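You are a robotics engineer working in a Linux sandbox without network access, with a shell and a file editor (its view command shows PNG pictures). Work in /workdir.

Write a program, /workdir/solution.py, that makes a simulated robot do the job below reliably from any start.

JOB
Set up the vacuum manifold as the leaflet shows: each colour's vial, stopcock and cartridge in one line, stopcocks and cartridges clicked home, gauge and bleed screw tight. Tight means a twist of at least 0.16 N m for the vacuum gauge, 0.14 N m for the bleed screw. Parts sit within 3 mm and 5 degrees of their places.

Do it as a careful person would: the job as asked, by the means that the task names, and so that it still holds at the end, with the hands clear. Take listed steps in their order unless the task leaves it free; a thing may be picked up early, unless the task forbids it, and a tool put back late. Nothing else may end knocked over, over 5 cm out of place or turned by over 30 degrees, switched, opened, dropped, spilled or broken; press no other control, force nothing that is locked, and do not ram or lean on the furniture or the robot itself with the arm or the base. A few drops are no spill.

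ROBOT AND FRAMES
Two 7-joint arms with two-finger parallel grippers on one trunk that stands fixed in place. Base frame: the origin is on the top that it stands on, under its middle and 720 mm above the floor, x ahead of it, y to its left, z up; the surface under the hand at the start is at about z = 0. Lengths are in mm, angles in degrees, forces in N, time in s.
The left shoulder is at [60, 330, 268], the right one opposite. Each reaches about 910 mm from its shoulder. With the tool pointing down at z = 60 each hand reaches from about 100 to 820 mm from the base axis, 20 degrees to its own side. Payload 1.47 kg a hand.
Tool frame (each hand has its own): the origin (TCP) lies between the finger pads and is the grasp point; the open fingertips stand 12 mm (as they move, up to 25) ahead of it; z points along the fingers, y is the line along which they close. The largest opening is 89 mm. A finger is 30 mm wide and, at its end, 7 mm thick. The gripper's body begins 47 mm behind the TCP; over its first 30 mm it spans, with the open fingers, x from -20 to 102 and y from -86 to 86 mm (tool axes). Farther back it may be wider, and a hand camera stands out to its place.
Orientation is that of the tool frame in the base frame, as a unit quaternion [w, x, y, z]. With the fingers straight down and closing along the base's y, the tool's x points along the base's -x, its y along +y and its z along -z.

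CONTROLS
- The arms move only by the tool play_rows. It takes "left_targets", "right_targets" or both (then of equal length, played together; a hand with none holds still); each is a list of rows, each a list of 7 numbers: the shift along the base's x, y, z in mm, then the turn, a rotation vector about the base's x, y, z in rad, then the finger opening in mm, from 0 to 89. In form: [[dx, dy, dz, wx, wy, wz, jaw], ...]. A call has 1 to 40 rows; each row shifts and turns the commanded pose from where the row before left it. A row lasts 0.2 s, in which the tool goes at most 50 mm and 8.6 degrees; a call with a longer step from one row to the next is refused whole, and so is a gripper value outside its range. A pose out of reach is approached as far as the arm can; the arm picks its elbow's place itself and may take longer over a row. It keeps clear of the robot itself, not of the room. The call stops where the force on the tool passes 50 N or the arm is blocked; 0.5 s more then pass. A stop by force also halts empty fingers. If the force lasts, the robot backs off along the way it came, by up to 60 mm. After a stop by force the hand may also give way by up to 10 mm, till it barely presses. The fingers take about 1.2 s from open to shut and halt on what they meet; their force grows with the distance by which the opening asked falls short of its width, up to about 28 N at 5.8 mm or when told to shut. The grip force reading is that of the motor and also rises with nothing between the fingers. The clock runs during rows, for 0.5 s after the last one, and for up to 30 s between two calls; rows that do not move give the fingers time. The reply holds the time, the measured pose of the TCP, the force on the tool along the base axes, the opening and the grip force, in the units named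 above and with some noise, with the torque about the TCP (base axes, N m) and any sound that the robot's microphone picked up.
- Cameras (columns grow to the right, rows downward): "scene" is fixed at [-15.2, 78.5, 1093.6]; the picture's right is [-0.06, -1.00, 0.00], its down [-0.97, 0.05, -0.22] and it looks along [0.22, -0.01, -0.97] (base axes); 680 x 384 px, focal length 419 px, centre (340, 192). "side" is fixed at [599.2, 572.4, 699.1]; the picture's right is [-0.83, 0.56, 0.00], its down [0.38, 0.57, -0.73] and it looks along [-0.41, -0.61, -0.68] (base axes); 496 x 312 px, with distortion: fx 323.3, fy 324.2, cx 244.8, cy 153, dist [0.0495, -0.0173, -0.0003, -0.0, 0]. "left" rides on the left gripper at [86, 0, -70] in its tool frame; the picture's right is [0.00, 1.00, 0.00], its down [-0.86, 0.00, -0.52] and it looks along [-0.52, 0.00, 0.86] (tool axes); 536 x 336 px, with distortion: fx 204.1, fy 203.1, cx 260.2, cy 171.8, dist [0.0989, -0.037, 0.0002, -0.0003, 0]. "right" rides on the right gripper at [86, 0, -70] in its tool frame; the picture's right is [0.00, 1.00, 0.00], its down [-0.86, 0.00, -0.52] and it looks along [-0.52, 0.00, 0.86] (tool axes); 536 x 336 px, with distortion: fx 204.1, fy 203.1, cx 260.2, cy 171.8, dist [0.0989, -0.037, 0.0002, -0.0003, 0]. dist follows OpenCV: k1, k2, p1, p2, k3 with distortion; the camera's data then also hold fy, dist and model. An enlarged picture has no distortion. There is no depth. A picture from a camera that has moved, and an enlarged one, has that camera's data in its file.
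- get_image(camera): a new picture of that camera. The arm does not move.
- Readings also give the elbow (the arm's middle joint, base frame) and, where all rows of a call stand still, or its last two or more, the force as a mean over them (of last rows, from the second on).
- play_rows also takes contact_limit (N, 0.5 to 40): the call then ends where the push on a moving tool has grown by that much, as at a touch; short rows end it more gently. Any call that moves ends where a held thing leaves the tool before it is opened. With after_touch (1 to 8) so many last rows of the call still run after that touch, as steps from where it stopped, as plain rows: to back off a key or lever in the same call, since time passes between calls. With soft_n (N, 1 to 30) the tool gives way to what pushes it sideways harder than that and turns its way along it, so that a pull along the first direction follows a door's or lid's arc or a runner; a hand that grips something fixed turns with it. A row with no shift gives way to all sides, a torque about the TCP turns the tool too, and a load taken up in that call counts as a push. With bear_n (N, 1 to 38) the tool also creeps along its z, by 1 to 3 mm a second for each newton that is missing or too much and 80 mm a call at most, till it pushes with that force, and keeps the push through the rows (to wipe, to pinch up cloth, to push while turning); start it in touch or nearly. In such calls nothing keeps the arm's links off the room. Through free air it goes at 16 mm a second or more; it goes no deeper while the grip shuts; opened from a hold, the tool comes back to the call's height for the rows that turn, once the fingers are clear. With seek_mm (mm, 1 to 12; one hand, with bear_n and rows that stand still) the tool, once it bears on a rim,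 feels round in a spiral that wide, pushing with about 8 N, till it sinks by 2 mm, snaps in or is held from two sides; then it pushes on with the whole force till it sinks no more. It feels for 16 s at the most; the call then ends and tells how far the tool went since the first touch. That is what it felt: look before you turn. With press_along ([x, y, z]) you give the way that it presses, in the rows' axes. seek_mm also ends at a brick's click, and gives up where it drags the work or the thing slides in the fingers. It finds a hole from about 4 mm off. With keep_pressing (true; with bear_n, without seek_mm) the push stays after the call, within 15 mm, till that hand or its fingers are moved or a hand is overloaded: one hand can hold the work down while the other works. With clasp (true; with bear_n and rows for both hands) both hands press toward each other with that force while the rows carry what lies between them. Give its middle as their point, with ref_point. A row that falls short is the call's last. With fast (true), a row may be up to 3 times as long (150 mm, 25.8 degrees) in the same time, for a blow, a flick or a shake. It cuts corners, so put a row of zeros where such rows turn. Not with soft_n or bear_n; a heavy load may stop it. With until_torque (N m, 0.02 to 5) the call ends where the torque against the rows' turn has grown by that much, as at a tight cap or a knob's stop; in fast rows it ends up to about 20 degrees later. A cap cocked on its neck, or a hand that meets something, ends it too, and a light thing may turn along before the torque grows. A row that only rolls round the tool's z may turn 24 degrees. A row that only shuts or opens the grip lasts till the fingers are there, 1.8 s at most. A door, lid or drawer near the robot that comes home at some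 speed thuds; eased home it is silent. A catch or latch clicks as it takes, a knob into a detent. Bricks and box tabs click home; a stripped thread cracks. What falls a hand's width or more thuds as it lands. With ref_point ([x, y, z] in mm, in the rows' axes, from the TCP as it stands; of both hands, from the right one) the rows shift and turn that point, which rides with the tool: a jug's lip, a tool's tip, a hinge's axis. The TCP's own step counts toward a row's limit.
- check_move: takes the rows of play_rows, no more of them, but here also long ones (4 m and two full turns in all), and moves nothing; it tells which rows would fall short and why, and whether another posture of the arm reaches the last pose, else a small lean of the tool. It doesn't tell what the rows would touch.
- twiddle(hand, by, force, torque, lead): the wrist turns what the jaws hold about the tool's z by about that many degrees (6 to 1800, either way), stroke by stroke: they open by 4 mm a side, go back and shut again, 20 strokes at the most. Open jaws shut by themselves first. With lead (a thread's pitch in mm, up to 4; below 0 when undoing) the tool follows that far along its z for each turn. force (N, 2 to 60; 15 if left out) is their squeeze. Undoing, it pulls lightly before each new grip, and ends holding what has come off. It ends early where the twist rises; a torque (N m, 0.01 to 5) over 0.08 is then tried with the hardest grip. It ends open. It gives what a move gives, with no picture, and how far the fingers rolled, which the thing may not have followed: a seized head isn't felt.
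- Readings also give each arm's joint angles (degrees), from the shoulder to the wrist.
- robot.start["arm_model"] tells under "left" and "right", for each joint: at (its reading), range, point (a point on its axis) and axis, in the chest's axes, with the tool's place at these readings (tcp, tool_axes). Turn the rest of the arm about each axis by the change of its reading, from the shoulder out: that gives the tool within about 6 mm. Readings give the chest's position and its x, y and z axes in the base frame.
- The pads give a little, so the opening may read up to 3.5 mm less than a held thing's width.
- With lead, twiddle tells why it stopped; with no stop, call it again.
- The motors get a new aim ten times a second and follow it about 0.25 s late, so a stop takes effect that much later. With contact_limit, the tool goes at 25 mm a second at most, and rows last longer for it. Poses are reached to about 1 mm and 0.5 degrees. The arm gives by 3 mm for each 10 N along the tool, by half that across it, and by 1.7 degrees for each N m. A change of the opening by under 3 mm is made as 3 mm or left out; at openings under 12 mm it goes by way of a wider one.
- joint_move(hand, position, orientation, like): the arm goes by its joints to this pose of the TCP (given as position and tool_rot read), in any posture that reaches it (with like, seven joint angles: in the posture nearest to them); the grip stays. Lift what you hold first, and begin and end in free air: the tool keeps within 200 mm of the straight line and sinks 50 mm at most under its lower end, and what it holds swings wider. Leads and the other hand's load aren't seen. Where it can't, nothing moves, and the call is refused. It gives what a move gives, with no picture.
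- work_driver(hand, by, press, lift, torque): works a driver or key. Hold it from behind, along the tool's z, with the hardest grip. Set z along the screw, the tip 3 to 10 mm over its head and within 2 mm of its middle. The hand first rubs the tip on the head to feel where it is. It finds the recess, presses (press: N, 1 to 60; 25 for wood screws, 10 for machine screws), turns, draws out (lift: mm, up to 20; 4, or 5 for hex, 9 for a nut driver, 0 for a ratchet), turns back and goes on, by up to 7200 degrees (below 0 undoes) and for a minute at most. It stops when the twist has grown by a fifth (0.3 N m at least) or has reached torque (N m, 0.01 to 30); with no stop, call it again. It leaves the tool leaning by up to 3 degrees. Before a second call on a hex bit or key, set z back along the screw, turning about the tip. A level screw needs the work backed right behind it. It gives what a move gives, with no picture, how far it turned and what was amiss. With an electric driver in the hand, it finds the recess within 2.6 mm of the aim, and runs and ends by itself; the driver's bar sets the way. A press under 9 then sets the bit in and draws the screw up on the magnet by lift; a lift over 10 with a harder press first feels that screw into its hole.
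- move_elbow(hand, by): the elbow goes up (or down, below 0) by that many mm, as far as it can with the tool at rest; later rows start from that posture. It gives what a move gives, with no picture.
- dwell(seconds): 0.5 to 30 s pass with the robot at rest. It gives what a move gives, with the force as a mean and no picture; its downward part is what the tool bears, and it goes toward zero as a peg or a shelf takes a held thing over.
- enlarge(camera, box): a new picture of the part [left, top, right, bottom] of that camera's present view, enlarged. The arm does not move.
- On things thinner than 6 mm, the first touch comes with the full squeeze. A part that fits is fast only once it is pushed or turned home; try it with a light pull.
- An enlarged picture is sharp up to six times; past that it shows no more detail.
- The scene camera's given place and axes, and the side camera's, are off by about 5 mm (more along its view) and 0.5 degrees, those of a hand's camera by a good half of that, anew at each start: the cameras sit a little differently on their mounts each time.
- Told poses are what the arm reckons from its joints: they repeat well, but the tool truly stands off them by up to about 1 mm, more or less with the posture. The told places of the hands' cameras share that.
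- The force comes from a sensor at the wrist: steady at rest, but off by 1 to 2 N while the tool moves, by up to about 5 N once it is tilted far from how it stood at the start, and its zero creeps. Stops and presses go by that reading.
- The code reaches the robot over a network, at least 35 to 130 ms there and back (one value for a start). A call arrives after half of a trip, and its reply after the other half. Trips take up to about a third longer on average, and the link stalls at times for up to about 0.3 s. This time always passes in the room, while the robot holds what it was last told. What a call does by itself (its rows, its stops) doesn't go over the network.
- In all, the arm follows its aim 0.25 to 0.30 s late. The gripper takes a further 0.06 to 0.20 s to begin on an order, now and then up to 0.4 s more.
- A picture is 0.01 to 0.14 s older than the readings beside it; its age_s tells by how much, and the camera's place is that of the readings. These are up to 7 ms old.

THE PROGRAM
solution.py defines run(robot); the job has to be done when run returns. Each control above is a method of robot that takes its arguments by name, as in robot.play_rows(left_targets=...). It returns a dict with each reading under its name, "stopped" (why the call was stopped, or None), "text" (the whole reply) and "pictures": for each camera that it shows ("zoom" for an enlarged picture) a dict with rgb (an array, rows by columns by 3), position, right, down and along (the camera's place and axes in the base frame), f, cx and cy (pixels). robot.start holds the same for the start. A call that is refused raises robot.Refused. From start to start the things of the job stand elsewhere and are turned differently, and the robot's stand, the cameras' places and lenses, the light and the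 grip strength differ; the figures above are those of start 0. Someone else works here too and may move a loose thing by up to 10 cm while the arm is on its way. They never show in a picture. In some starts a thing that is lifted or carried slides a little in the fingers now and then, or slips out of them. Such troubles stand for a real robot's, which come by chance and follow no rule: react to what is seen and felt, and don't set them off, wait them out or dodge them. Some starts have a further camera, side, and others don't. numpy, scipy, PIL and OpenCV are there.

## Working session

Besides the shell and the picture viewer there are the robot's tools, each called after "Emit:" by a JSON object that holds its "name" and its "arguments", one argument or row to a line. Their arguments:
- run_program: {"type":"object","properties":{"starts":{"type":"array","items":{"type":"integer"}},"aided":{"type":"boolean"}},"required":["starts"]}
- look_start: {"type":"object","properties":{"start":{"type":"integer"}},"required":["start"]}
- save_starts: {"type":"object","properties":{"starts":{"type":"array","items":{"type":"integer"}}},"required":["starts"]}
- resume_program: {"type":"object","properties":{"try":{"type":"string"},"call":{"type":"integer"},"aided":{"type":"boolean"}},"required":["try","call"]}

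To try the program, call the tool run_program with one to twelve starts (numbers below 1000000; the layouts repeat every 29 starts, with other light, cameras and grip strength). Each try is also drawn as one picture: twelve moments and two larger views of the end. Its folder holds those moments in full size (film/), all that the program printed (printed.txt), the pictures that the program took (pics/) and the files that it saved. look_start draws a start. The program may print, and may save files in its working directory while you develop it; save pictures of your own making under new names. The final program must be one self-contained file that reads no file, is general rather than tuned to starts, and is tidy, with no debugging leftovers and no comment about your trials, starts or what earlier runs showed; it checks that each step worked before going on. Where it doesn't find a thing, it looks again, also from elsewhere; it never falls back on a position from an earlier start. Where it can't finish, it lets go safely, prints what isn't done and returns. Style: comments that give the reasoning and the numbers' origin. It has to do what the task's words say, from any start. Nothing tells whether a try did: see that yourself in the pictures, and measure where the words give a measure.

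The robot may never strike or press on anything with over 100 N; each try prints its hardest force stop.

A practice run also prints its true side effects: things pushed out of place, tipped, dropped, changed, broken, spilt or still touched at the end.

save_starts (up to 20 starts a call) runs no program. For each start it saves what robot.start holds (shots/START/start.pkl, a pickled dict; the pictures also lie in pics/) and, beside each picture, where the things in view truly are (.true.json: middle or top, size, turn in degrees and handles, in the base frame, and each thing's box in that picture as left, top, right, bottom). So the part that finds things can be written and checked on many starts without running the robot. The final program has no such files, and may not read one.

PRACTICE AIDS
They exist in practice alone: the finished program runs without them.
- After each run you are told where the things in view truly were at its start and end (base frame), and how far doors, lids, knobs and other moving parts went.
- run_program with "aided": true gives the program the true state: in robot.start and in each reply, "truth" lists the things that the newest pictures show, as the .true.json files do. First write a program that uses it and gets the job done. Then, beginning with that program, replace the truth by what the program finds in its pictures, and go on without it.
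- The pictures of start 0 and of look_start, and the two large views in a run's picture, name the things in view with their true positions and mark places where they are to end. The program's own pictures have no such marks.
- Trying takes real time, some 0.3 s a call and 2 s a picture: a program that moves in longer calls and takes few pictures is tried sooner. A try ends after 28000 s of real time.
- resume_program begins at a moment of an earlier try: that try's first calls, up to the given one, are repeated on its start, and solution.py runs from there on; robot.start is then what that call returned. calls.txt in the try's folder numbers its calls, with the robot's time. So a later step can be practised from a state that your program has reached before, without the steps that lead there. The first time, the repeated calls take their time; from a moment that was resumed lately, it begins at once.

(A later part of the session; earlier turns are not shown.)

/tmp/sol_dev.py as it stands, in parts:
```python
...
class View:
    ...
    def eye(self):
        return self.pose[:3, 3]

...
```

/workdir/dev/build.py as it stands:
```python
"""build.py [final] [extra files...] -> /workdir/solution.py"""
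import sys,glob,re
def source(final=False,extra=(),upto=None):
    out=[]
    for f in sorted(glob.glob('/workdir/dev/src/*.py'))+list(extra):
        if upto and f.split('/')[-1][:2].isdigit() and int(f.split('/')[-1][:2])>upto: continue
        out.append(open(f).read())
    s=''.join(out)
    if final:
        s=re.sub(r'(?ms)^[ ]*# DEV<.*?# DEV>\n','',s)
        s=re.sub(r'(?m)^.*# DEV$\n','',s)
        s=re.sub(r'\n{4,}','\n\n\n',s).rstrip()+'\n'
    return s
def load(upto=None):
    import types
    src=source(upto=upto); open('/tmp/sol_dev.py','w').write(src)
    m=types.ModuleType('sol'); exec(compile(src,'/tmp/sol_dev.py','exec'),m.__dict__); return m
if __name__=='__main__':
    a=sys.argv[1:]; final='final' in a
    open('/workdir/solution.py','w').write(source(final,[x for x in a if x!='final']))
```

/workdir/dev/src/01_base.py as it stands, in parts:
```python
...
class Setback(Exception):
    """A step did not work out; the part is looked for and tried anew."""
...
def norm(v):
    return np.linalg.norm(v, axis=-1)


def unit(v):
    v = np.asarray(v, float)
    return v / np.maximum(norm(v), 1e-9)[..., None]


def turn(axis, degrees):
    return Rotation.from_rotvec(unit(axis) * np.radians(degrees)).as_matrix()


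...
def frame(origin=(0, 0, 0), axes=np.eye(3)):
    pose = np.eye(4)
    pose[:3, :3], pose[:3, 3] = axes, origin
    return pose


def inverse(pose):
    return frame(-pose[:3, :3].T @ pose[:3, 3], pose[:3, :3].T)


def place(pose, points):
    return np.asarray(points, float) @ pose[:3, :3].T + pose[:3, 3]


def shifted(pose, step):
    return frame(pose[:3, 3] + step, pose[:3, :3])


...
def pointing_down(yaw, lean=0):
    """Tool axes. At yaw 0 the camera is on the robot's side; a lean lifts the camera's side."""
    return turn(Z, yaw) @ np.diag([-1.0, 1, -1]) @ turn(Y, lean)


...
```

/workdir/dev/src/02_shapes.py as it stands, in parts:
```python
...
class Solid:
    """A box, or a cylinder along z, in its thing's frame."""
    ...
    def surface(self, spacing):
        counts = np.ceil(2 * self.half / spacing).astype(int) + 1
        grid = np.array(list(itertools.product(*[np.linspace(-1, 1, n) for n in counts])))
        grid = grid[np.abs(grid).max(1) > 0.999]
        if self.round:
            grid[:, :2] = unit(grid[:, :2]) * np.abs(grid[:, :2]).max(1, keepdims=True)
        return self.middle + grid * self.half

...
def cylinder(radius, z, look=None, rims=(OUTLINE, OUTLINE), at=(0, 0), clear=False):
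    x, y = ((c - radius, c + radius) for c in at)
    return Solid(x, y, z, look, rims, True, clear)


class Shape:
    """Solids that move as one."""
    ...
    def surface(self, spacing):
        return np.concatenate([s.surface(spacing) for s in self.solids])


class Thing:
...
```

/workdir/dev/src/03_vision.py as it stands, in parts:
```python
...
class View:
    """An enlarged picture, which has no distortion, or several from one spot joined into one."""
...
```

```bash
cd /workdir/dev && cat > src/04_robot.py <<'E'

# ---------------------------------------------------------------------------------------------
# The robot: hands, arms and cameras
# ---------------------------------------------------------------------------------------------

CAMERA_PLACE = np.array([86.3, 0, -70.3])       # in the tool's frame
HAND_SHAPES = {}


def finger_reach(opening):
    """How far the fingertips stand ahead of the TCP; each finger swings on a 55 mm link."""
    return np.sqrt(55 ** 2 - (max(opening - 18, 0) / 2) ** 2) - 29.5


def hand_shape(opening):
    """The hand at this opening in the tool's frame, and points on its surface."""
    opening = round(opening)
    if opening not in HAND_SHAPES:
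        pad, tip, knuckle = opening / 2, finger_reach(opening), 56 + 0.34 * opening
        fingers = [Solid((-width, width), sorted((side * inner, side * outer)), (tip - far, tip - near))
                   for side in (-1, 1) for width, inner, outer, near, far in (
                       (15, pad, pad + 7, 0, 16), (16, pad, pad + 13, 16, 34),
                       (16, pad, pad + 18, 34, 70), (8, pad + 18, pad + 31, 42, 58),
                       (8, pad + 18, knuckle, 58, 95))]
        body = [Solid((-23, 23), (-53, 53), (-80, -47)), Solid((-33, 33), (-54, 54), (-150, -80)),
                Solid((-53, -33), (-20, 20), (-140, -78)),          # the cable's socket
                Solid((70, 112), (-24, 24), (-104, -50)),           # the camera
                Solid((33, 70), (-10, 10), (-135, -95))]            # and its bracket
        points = np.concatenate([s.surface(7.6) for s in fingers] + [s.surface(16) for s in body])
        HAND_SHAPES[opening] = Shape(*fingers, *body), points
    return HAND_SHAPES[opening]


class Room:
    """What is known to stand on the bench."""

    def __init__(self):
        # The trunk is a foot, a plate and a mast that leans back by 16 degrees.
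        self.things = [
            Thing("trunk", Shape(cylinder(46, (0, 90)), Solid((-115, 73), (-33, 33), (84, 110))), frame()),
            Thing("mast", Shape(Solid((-18, 18), (-28, 28), (0, 950))), frame((0, 0, 105), turn(Y, -16)))]

    def distance(self, points, skip=(), within=40):
        """Each point's distance from the nearest thing, cut off at within."""
        nearest = np.full(points.shape[:-1], float(within))
        for thing in self.things:
            if thing.pose is not None and thing not in skip:
                near = norm(points - thing.middle) < thing.shape.radius + within
                if near.any():
                    nearest[near] = np.minimum(nearest[near], thing.distance(points[near]))
        return nearest


class Camera:
    def __init__(self, arm, lens):
        self.arm, self.lens = arm, lens
        self.size = np.array(lens["rgb"].shape[1::-1])
        self.correction = np.eye(4)     # from its told place to its true one
        self.gains = None

    def balance(self, rgb):
        """Gains that take the colour cast out; the first view is mostly of the blue-grey bench."""
        if self.gains is None:
            bench = np.median(rgb, (0, 1))
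            self.gains = np.float32(bench.mean() / bench * (0.94, 1, 1.04))
        return self.gains

    def enlarge(self, middle, zoom):
        size = self.size / zoom
        corner = np.clip(middle - size / 2, 0, self.size - size)
        box = [int(v) for v in (*corner, *(corner + size))]
        return self.arm.robot.enlarge(camera=self.arm.name, box=box)["pictures"]["zoom"]

    def panorama(self):
        """All that lies above the fingers in the picture, at about 1 mm a pixel from 500 mm."""
        return View([self.enlarge(self.size * (u, v), 2.5)
                     for v in (0.2, 0.53) for u in (0.2, 0.5, 0.8)], self)

    def look(self, point, span):
        """A view that is span mm high where the point is."""
        lens, tool = self.lens, self.arm.pose
        mount = frame(CAMERA_PLACE, turn(Y, -31.2) @ turn(Z, 90))
        p = place(inverse(tool @ mount), point)
        flat = p[:2] / max(p[2], 1)
        spread = min(flat @ flat, 2)
        k1, k2 = lens["dist"][:2] if "dist" in lens else (0, 0)
        middle = lens["f"] * flat * (1 + k1 * spread + k2 * spread ** 2) + (lens["cx"], lens["cy"])
        zoom = np.clip(self.size[1] * p[2] / (lens["f"] * span), 1.05, 6)
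        return View([self.enlarge(middle, zoom)], self)


def spin(radians, axis):
    return Rotation.from_rotvec(np.multiply.outer(radians, axis)).as_matrix()


class Arm:
    # The links as arm_model gives them, each in the frame of the joint before it, mm.
    UPPER, FORE, HAND = np.array([[52.5, 0, 293], [-77.5, 0, 342.5], [-76, 0, 246.8]])
    FLIP = np.diag([-1.0, -1, 1])
    # Balls that cover the arm: four from the shoulder to the elbow, four down the forearm, the
    # wrist, and two behind the hand.
    RADII = np.array([72, 62, 62, 72, 55, 50, 48, 48, 56, 46, 44])
    HIGH = 100          # joint moves keep the hand this high, over anything small and unnoticed

    def __init__(self, robot, name, room, readings):
        self.robot, self.name, self.room, self.readings = robot, name, room, readings
        model = robot.start["arm_model"][name]
        self.shoulder = np.array(robot.start["chest position"]) + model["point"][0]
        self.side = np.sign(self.shoulder[1])
        self.limits = np.radians(model["range"])
        # The left arm counts its four rolling joints the other way round.
        self.signs = np.array([-self.side, 1] * 3 + [-self.side])
        self.base = Thing("base", Shape(cylinder(65, (0, 16)), cylinder(62, (16, 330)),
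                                        Solid((-95, 0), (-30, 30), (0, 75))),
                          frame(self.shoulder * (1, 1, 0)))
        room.things.append(self.base)
        self.camera = Camera(self, robot.start["pictures"][name])
        self.opening = min(self.gap, 89)
        self.other = None
        self.load = self.grip = None        # the part in the hand, and its pose in the tool's frame

    # -- readings

    def read(self, key):
        return np.array(self.readings[f"{self.name}_{key}"], float)

    @property
    def pose(self):
        return frame(self.read("position"), Rotation.from_quat(np.roll(self.read("tool_rot"), -1)).as_matrix())

    @property
    def joints(self):
        return np.radians(self.read("joint angles")) * self.signs

    @property
    def gap(self):
        return float(self.read("finger_gap"))

    def call(self, control, **arguments):
        try:
            reply = getattr(self.robot, control)(**arguments)
        except self.robot.Refused as refusal:
            raise Setback(f"{control} was refused: {refusal}") from None
        self.readings.update(reply)
        trace(self, control, arguments, reply)  # DEV
        return reply

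    # -- kinematics

    def forward(self, q):
        """The tool's pose and the balls' middles, for one posture or many."""
        upper = spin(q[..., 0], Z) @ spin(q[..., 1], Y) @ spin(q[..., 2], Z)
        fore = upper @ spin(q[..., 3], Y)
        hand = fore @ spin(q[..., 4], Z) @ spin(q[..., 5], Y)
        elbow = self.shoulder + upper @ self.UPPER
        wrist = elbow + fore @ self.FORE
        tool = np.tile(np.eye(4), q.shape[:-1] + (1, 1))
        tool[..., :3, :3], tool[..., :3, 3] = hand @ spin(q[..., 6], Z) @ self.FLIP, wrist + hand @ self.HAND
        balls = ([self.shoulder + upper[..., 2] * k for k in (0, 100, 200)] + [elbow]
                 + [wrist - fore[..., 2] * k for k in (300, 225, 150, 75, 0)]
                 + [tool[..., :3, 3] - hand[..., 2] * k for k in (250, 185)])
        return tool, np.stack(balls, -2)

    def solutions(self, tool):
        """All postures for a pose: with the last joint given, the other six follow in closed form."""
        q7 = np.radians(np.arange(-168, 169, 2.0))
        hand = tool[:3, :3] @ self.FLIP @ spin(-q7, Z)
        span, pivot = tool[:3, 3] - hand @ self.HAND - self.shoulder, hand[:, :, 1]
        a, b = norm(self.UPPER), norm(self.FORE)
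        found = []
        with np.errstate(invalid="ignore", divide="ignore"):
            # The elbow's angle follows from the wrist's distance. The forearm then has to lie
            # square to the sixth joint's axis, which leaves two ways.
            q4 = (np.arccos(np.clip((norm(span) ** 2 - a * a - b * b) / (2 * a * b), -1, 1))
                  + np.arctan2(*self.UPPER[::2]) - np.arctan2(*self.FORE[::2]))
            inner = spin(-q4, Y) @ self.UPPER + self.FORE
            flat = span - (span * pivot).sum(1)[:, None] * pivot
            cosine = np.where(norm(span) < a + b - 8, inner[:, 2] / norm(flat), np.nan)[:, None]
            for way, over in itertools.product((1, -1), repeat=2):
                z = cosine * unit(flat) + way * np.sqrt(1 - cosine ** 2) * np.cross(pivot, unit(flat))
                x = (span - inner[:, 2:] * z) / inner[:, :1]
                fore = np.stack([x, np.cross(z, x), z], -1)
                u, w = fore @ spin(-q4, Y), fore.transpose(0, 2, 1) @ hand
                found.append(np.stack([
                    np.arctan2(over * u[:, 1, 2], over * u[:, 0, 2]), over * np.arccos(u[:, 2, 2]),
                    np.arctan2(over * u[:, 2, 1], -over * u[:, 2, 0]), q4,
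                    np.arctan2(-w[:, 0, 1], w[:, 1, 1]), np.arctan2(-w[:, 2, 0], w[:, 2, 2]), q7], 1))
        q = np.concatenate(found)
        return q[(self.slack(q) > np.radians(5)).all(1)]

    def slack(self, q):
        return np.minimum(q - self.limits[:, 0], self.limits[:, 1] - q)

    def link_clearance(self, q, beside=None):
        """For each posture, how far the links stay from the room, from the arm's own upper part
        and from the other arm, if that one's posture is given."""
        tool, balls = self.forward(q)
        room = self.room.distance(balls, (self.base, self.load), 100) - self.RADII
        column = self.base.distance(balls[:, 6:]) - self.RADII[6:]
        ends = tool[:, None, :3, 3] + [(0, 0, -95), CAMERA_PLACE] @ tool[:, :3, :3].transpose(0, 2, 1)
        lower, radii = np.concatenate([balls[:, 7:], ends], 1), np.r_[self.RADII[7:], 55, 35]
        own = norm(lower[:, :, None] - balls[:, None, :3]) - radii[:, None] - self.RADII[:3]
        gaps = [room.min(1), column.min(1), own.min((1, 2)), (balls[..., 2] - self.RADII).min(1) - 20]
        if beside is not None:
            others = self.other.forward(beside)[1]
            gaps.append((norm(balls[:, :, None] - others) - self.RADII[:, None] - self.RADII).min((1, 2)) - 15)
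        return np.min(gaps, 0)

    def posture(self, tool, like=None, beside=None):
        """The best clear posture for a pose, or None. Like another, or else the least contorted."""
        q = self.solutions(tool)
        if len(q):
            if like is None:
                cost = self.strain(q) + 0.15 * np.abs(q - self.joints).max(1)
            else:
                cost = norm(q - like)
            q = q[np.argsort(cost)][:150]
            q = q[self.link_clearance(q, beside) > 0]
        return q[0] if len(q) else None

    def strain(self, q):
        """Low with the elbow up, the forearm unrolled and every joint well within its range."""
        tight = np.maximum(0.45 - self.slack(q), 0)
        return 0.6 * q[..., 2] ** 2 + 0.3 * q[..., 4] ** 2 + 4 * (tight ** 2).sum(-1)

    def postures(self, tools, beside=None):
        """Postures along a short way through these poses, each near the one before; or None."""
        chain = [self.posture(tools[0], None, beside)]
        for tool in tools[1:]:
            if chain[-1] is not None:
                q = self.posture(tool, chain[-1], beside)
                chain.append(q if q is not None and np.abs(q - chain[-1]).max() < 0.9 else None)
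        return None if chain[-1] is None else chain

    def outline(self):
        """Points on the hand and on what it holds, in the tool's frame."""
        points = hand_shape(self.gap)[1]
        return np.r_[points, place(self.grip, self.load.shape.surface(12))] if self.load else points

    def clearance_from(self, points):
        """How far these points stay from this arm as it stands, with its hand and load."""
        balls, local = self.forward(self.joints)[1], place(inverse(self.pose), points)
        gaps = [(norm(points[:, None] - balls) - self.RADII).min()]
        if norm(local).min() < 220:
            gaps.append(hand_shape(self.gap)[0].distance(local).min())
            if self.load:
                gaps.append(self.load.shape.distance(place(inverse(self.grip), local)).min())
        return min(gaps)

    # -- moves by the joints

    def sweep(self, q, outline, with_other=True):
        """For each posture in turn: the clearance of the whole arm, and the hand's lowest point."""
        links = self.link_clearance(q, self.other.joints if with_other else None) + 15
        for tool, gap in zip(self.forward(q)[0], links):
            points = place(tool, outline)
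            gap = min(gap, self.room.distance(points, (self.load, self.other.load), 25).min())
            if with_other:
                gap = min(gap, self.other.clearance_from(points[::3]) - 10)
            yield gap, points[:, 2].min()

    def route(self, goal, with_other=True):
        """Postures that lead to the goal on straight lines in joint space, or None."""
        start, outline = self.joints, self.outline()
        gaps, lows = zip(*self.sweep(np.array([start, goal]), outline, with_other))
        if gaps[1] < 3:
            return None

        def clear(a, b):
            count = int(norm(np.diff(self.forward(np.linspace(a, b, 6))[0][:, :3, 3], axis=0)).sum() / 18
                        + np.abs(b - a).max() / 0.15) + 3
            q = np.linspace(a, b, count)
            q = q[np.argsort(np.abs(np.arange(count) - count / 2) % 4, kind="stable")]
            # An end that lies close to something lowers the demands, but only in its own vicinity.
            away = np.stack([norm(q - start), norm(q - goal)], 1)
            need_gap = np.minimum((np.array(gaps) - 1 + 20 * away).min(1), 14)
            need_low = np.minimum((np.array(lows) - 3 + 60 * away).min(1), self.HIGH)
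            return all(gap >= g and low >= h for (gap, low), g, h in
                       zip(self.sweep(q, outline, with_other), need_gap, need_low))

        if clear(start, goal):
            return [goal]

        def vias(q):
            """The posture itself, the same raised and drawn toward the middle, and chance ones."""
            tool = self.forward(q)[0]
            outward = (tool[:3, 3] - self.shoulder) * (1, 1, 0)
            found = [q]
            for rise, draw in itertools.product((60, 140, 260), (0, 0.6)):
                step = rise * Z + draw * (unit(outward) * 380 - outward)
                found.append(self.posture(shifted(tool, step), q))
            found += list(q + np.random.default_rng(0).normal(0, 0.35, (14, 7)))
            return [v for v in found if v is not None and self.slack(v).min() > 0.05]

        firsts = [v for k, v in enumerate(vias(start)) if k == 0 or clear(start, v)]
        lasts = [v for k, v in enumerate(vias(goal)) if k == 0 or clear(v, goal)]
        pairs = sorted(itertools.product(firsts, lasts),
                       key=lambda p: norm(np.diff([start, *p, goal], axis=0)).sum())
        for first, last in pairs[1:60]:
            if clear(first, last):
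                return [q for q, was in ((first, start), (last, goal)) if q is not was] + [goal]
        return None

    def travel(self, goal):
        """Go to a posture. The other arm makes way where it is in the way and holds nothing."""
        route = self.route(goal)
        if route is None and not self.other.load:
            self.other.park()
            route = self.route(goal)
        if route is None:
            raise Setback(f"the {self.name} arm has no clear way")
        for q in route:
            self.swing(q)

    def swing(self, goal):
        """One joint move; in halves where it would stray more than joint_move allows."""
        start = self.joints
        way = self.forward(np.linspace(start, goal, 9))[0]
        tips = way[:, :3, 3]
        if (norm(tips - np.linspace(tips[0], tips[-1], 9)).max() > 150
                or tips[:, 2].min() < tips[[0, -1], 2].min() - 35):
            self.swing((start + goal) / 2)
            self.swing(goal)
        elif np.abs(goal - start).max() > 0.005:
            reply = self.call("joint_move", hand=self.name, position=tips[-1].tolist(),
                              orientation=np.roll(Rotation.from_matrix(way[-1, :3, :3]).as_quat(), 1).tolist(),
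                              like=(np.degrees(goal) * self.signs).tolist())
            if reply["stopped"] or norm(self.pose[:3, 3] - tips[-1]) > 10:
                raise Setback(f"the {self.name} arm was stopped on its way: {reply['stopped']}")

    def park(self):
        """Swing out to the arm's own side, high over the bench and out of all views."""
        spot = self.shoulder * (1, 1, 0) + (90, self.side * 330, 370)
        options = [self.posture(frame(spot, pointing_down(yaw))) for yaw in range(0, 360, 45)]
        options = [q for q in options if q is not None]
        route = self.route(min(options, key=lambda q: np.abs(q - self.joints).max() + self.strain(q)))
        for q in route or ():
            self.swing(q)

    # -- moves along lines

    def rows(self, goal, start=None, step=25):
        start = self.pose if start is None else start
        shift = goal[:3, 3] - start[:3, 3]
        twist = Rotation.from_matrix(goal[:3, :3] @ start[:3, :3].T).as_rotvec()
        count = int(max(norm(shift) / step, np.degrees(norm(twist)) / 6)) + 1
        return [[*(shift / count).tolist(), *(twist / count).tolist(), float(self.opening)]] * count

    def play(self, rows, **options):
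        return self.call("play_rows", **{f"{self.name}_targets": rows[:40]}, **options)

    def reaches(self, *goals):
        """Whether the controller can take the tool through these poses on straight lines."""
        rows = [row for start, goal in zip((self.pose,) + goals, goals) for row in self.rows(goal, start, 48)]
        text = self.call("check_move", **{f"{self.name}_targets": rows[:40]})["text"]
        return "short" not in text

    def glide(self, goal, step=25):
        reply = self.play(self.rows(goal, step=step))
        if reply["stopped"]:
            raise Setback(f"the {self.name} hand was stopped: {reply['stopped']}")

    def feel(self, goal, limit, step=5):
        """Go gently till something is touched; gives how far from the goal the tool stopped."""
        rows = self.rows(goal, step=max(step, norm(goal[:3, 3] - self.pose[:3, 3]) / 39))
        self.play(rows, contact_limit=limit)
        return norm(goal[:3, 3] - self.pose[:3, 3])

    def set_fingers(self, opening):
        self.opening = min(opening, 89)
        self.play([[0, 0, 0, 0, 0, 0, float(self.opening)]])

E
cat > src/00_none.py <<'E'
E
rm src/00_none.py
cat > src/09_dev.py <<'E'
# DEV<
LOGFILE = None
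def note(*a):
    global LOGFILE
    if LOGFILE is None: LOGFILE = open('log.txt', 'w')
    def f(x):
        if isinstance(x, np.ndarray):
            if x.shape == (4, 4): return '[%s z%s x%s]' % (np.round(x[:3, 3], 1).tolist(), np.round(x[:3, 2], 3).tolist(), np.round(x[:3, 0], 2).tolist())
            return np.round(x, 2).tolist()
        return round(float(x), 2) if isinstance(x, (float, np.floating)) else x
    print(*[f(x) for x in a], file=LOGFILE, flush=True)
def trace(arm, control, arguments, reply):
    extra = [l for l in reply['text'].split('\n') if not l.startswith(('left_', 'right_', 'chest', 'time', 'truth', 'left joints', 'right joints'))]
    if control == 'check_move':
        if 'short' in reply['text']: note('   .', arm.name, control, extra)
        return
    opts = {k: v for k, v in arguments.items() if not k.endswith('targets') and k not in ('hand', 'position', 'orientation', 'like')}
    if 'like' in arguments: opts['dq'] = round(float(np.abs(arm.read('joint angles') - arguments['like']).max()), 1)
    note('   .', '%.1f' % reply.get('time', 0), arm.name[0], control[:5], opts or '', arm.read('position'), 'F', arm.read('ft_force'), 'gap', arm.gap, [e[:150] for e in extra] or '')
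# DEV>
E
cat > /tmp/t2.py <<'E'
import sys,pickle,time,re; sys.path.insert(0,'/workdir/dev')
import build, numpy as np
S=build.load()
class R: start=pickle.load(open('/workdir/shots/0/start.pkl','rb'))
room=S.Room(); rd=dict(R.start)
L,Rr=[S.Arm(R,n,room,rd) for n in('left','right')]; L.other=Rr; Rr.other=L
for a in(L,Rr): print(np.round(a.forward(a.joints)[0]-a.pose,2)[:3].ravel())
print(len(S.hand_shape(30)[1]))
o=pickle.load(open('/workdir/runs/012_start0/probe.pkl','rb'))
t=time.time()
for yaw in (0,90,180,270):
    D={(x,y):t for x,y,w,t in o if w==yaw}; ys=sorted({y for x,y in D},reverse=True)
    print('yaw',yaw,''.join('%5d'%y for y in ys))
    for x in (200,150,100,50,0):
        s=''
        for y in ys:
            if (x,y) not in D: s+='     '; continue
            ok='every row' in D[x,y] or 'another posture' in D[x,y]
            T=S.frame((x,y,26),S.pointing_down(yaw)); q=Rr.posture(T); g=room.distance(S.place(T,S.hand_shape(30)[1])).min()
            mine=q is not None and g>3
            s+='%5s'%({(1,1):'.',(0,0):'x',(1,0):'cons',(0,1):'OPT'}[int(ok),int(mine)])
        print('%5d'%x,s)
print(time.time()-t)
E
python /tmp/t2.py
```

```text
[ 0.    0.   -0.   -0.18  0.   -0.    0.   -0.27  0.    0.   -0.   -0.06]
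[ 0.    0.    0.   -0.1   0.   -0.    0.    0.02 -0.    0.    0.   -0.49]
1206
yaw 0   170  120   70   20  -30  -80 -130 -180 -230 -280 -330 -380 -430 -480 -530
  200     .    .    .    .    .    .    .    .    .    x    x    x    .    .    .
  150     .    .    . cons cons    .    .    .    .    x    x    x    .    .    .
  100     .    . cons    x    x cons    .    .    x                   x    .    .
   50     .    .    x           cons    .    .    x                   x    .    .
    0     .    .    x              x    .    .    x                   x    .    .
yaw 90   170  120   70   20  -30  -80 -130 -180 -230 -280 -330 -380 -430 -480 -530
  200     .    .    .    .    .    .    .    .    .    .  OPT    .    .    .    .
  150     .    .    .    .    .    .    .    .  OPT    x    x    x    .    .    .
  100     . cons cons cons cons    .    .    x    x                   x    .    .
   50     . cons cons           cons    .    x    x                   x    .    .
    0     .    x    x           cons    .    x    x                   x    .    .
yaw 180   170  120   70   20  -30  -80 -130 -180 -230 -280 -330 -380 -430 -480 -530
  200     .    .    .    .    .    .    .    .    .    .    .    .    .    .    .
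  150     .    .    .    .    .    .    .  OPT    .    x    x    x    .    .    .
  100     .    . cons cons cons cons    .    .    x                   x    .    .
   50     .    .    x           cons    .    .    x                   x    .    .
    0     .    .    x              x    .    .    x                   x    .    .
yaw 270   170  120   70   20  -30  -80 -130 -180 -230 -280 -330 -380 -430 -480 -530
  200     .    .    .    .    .    .    .    .    .    .  OPT    .    .    .    .
  150     .    .    .    .    .    .    .    .    .    x    x    x  OPT    .    .
  100     x    .    . cons cons    .    .    .    x                   x    x    .
   50     x    . cons           cons cons    .    x                   x    x    .
    0     x    .    x              x cons    .    x                   x    x    .
0.6103150844573975
```

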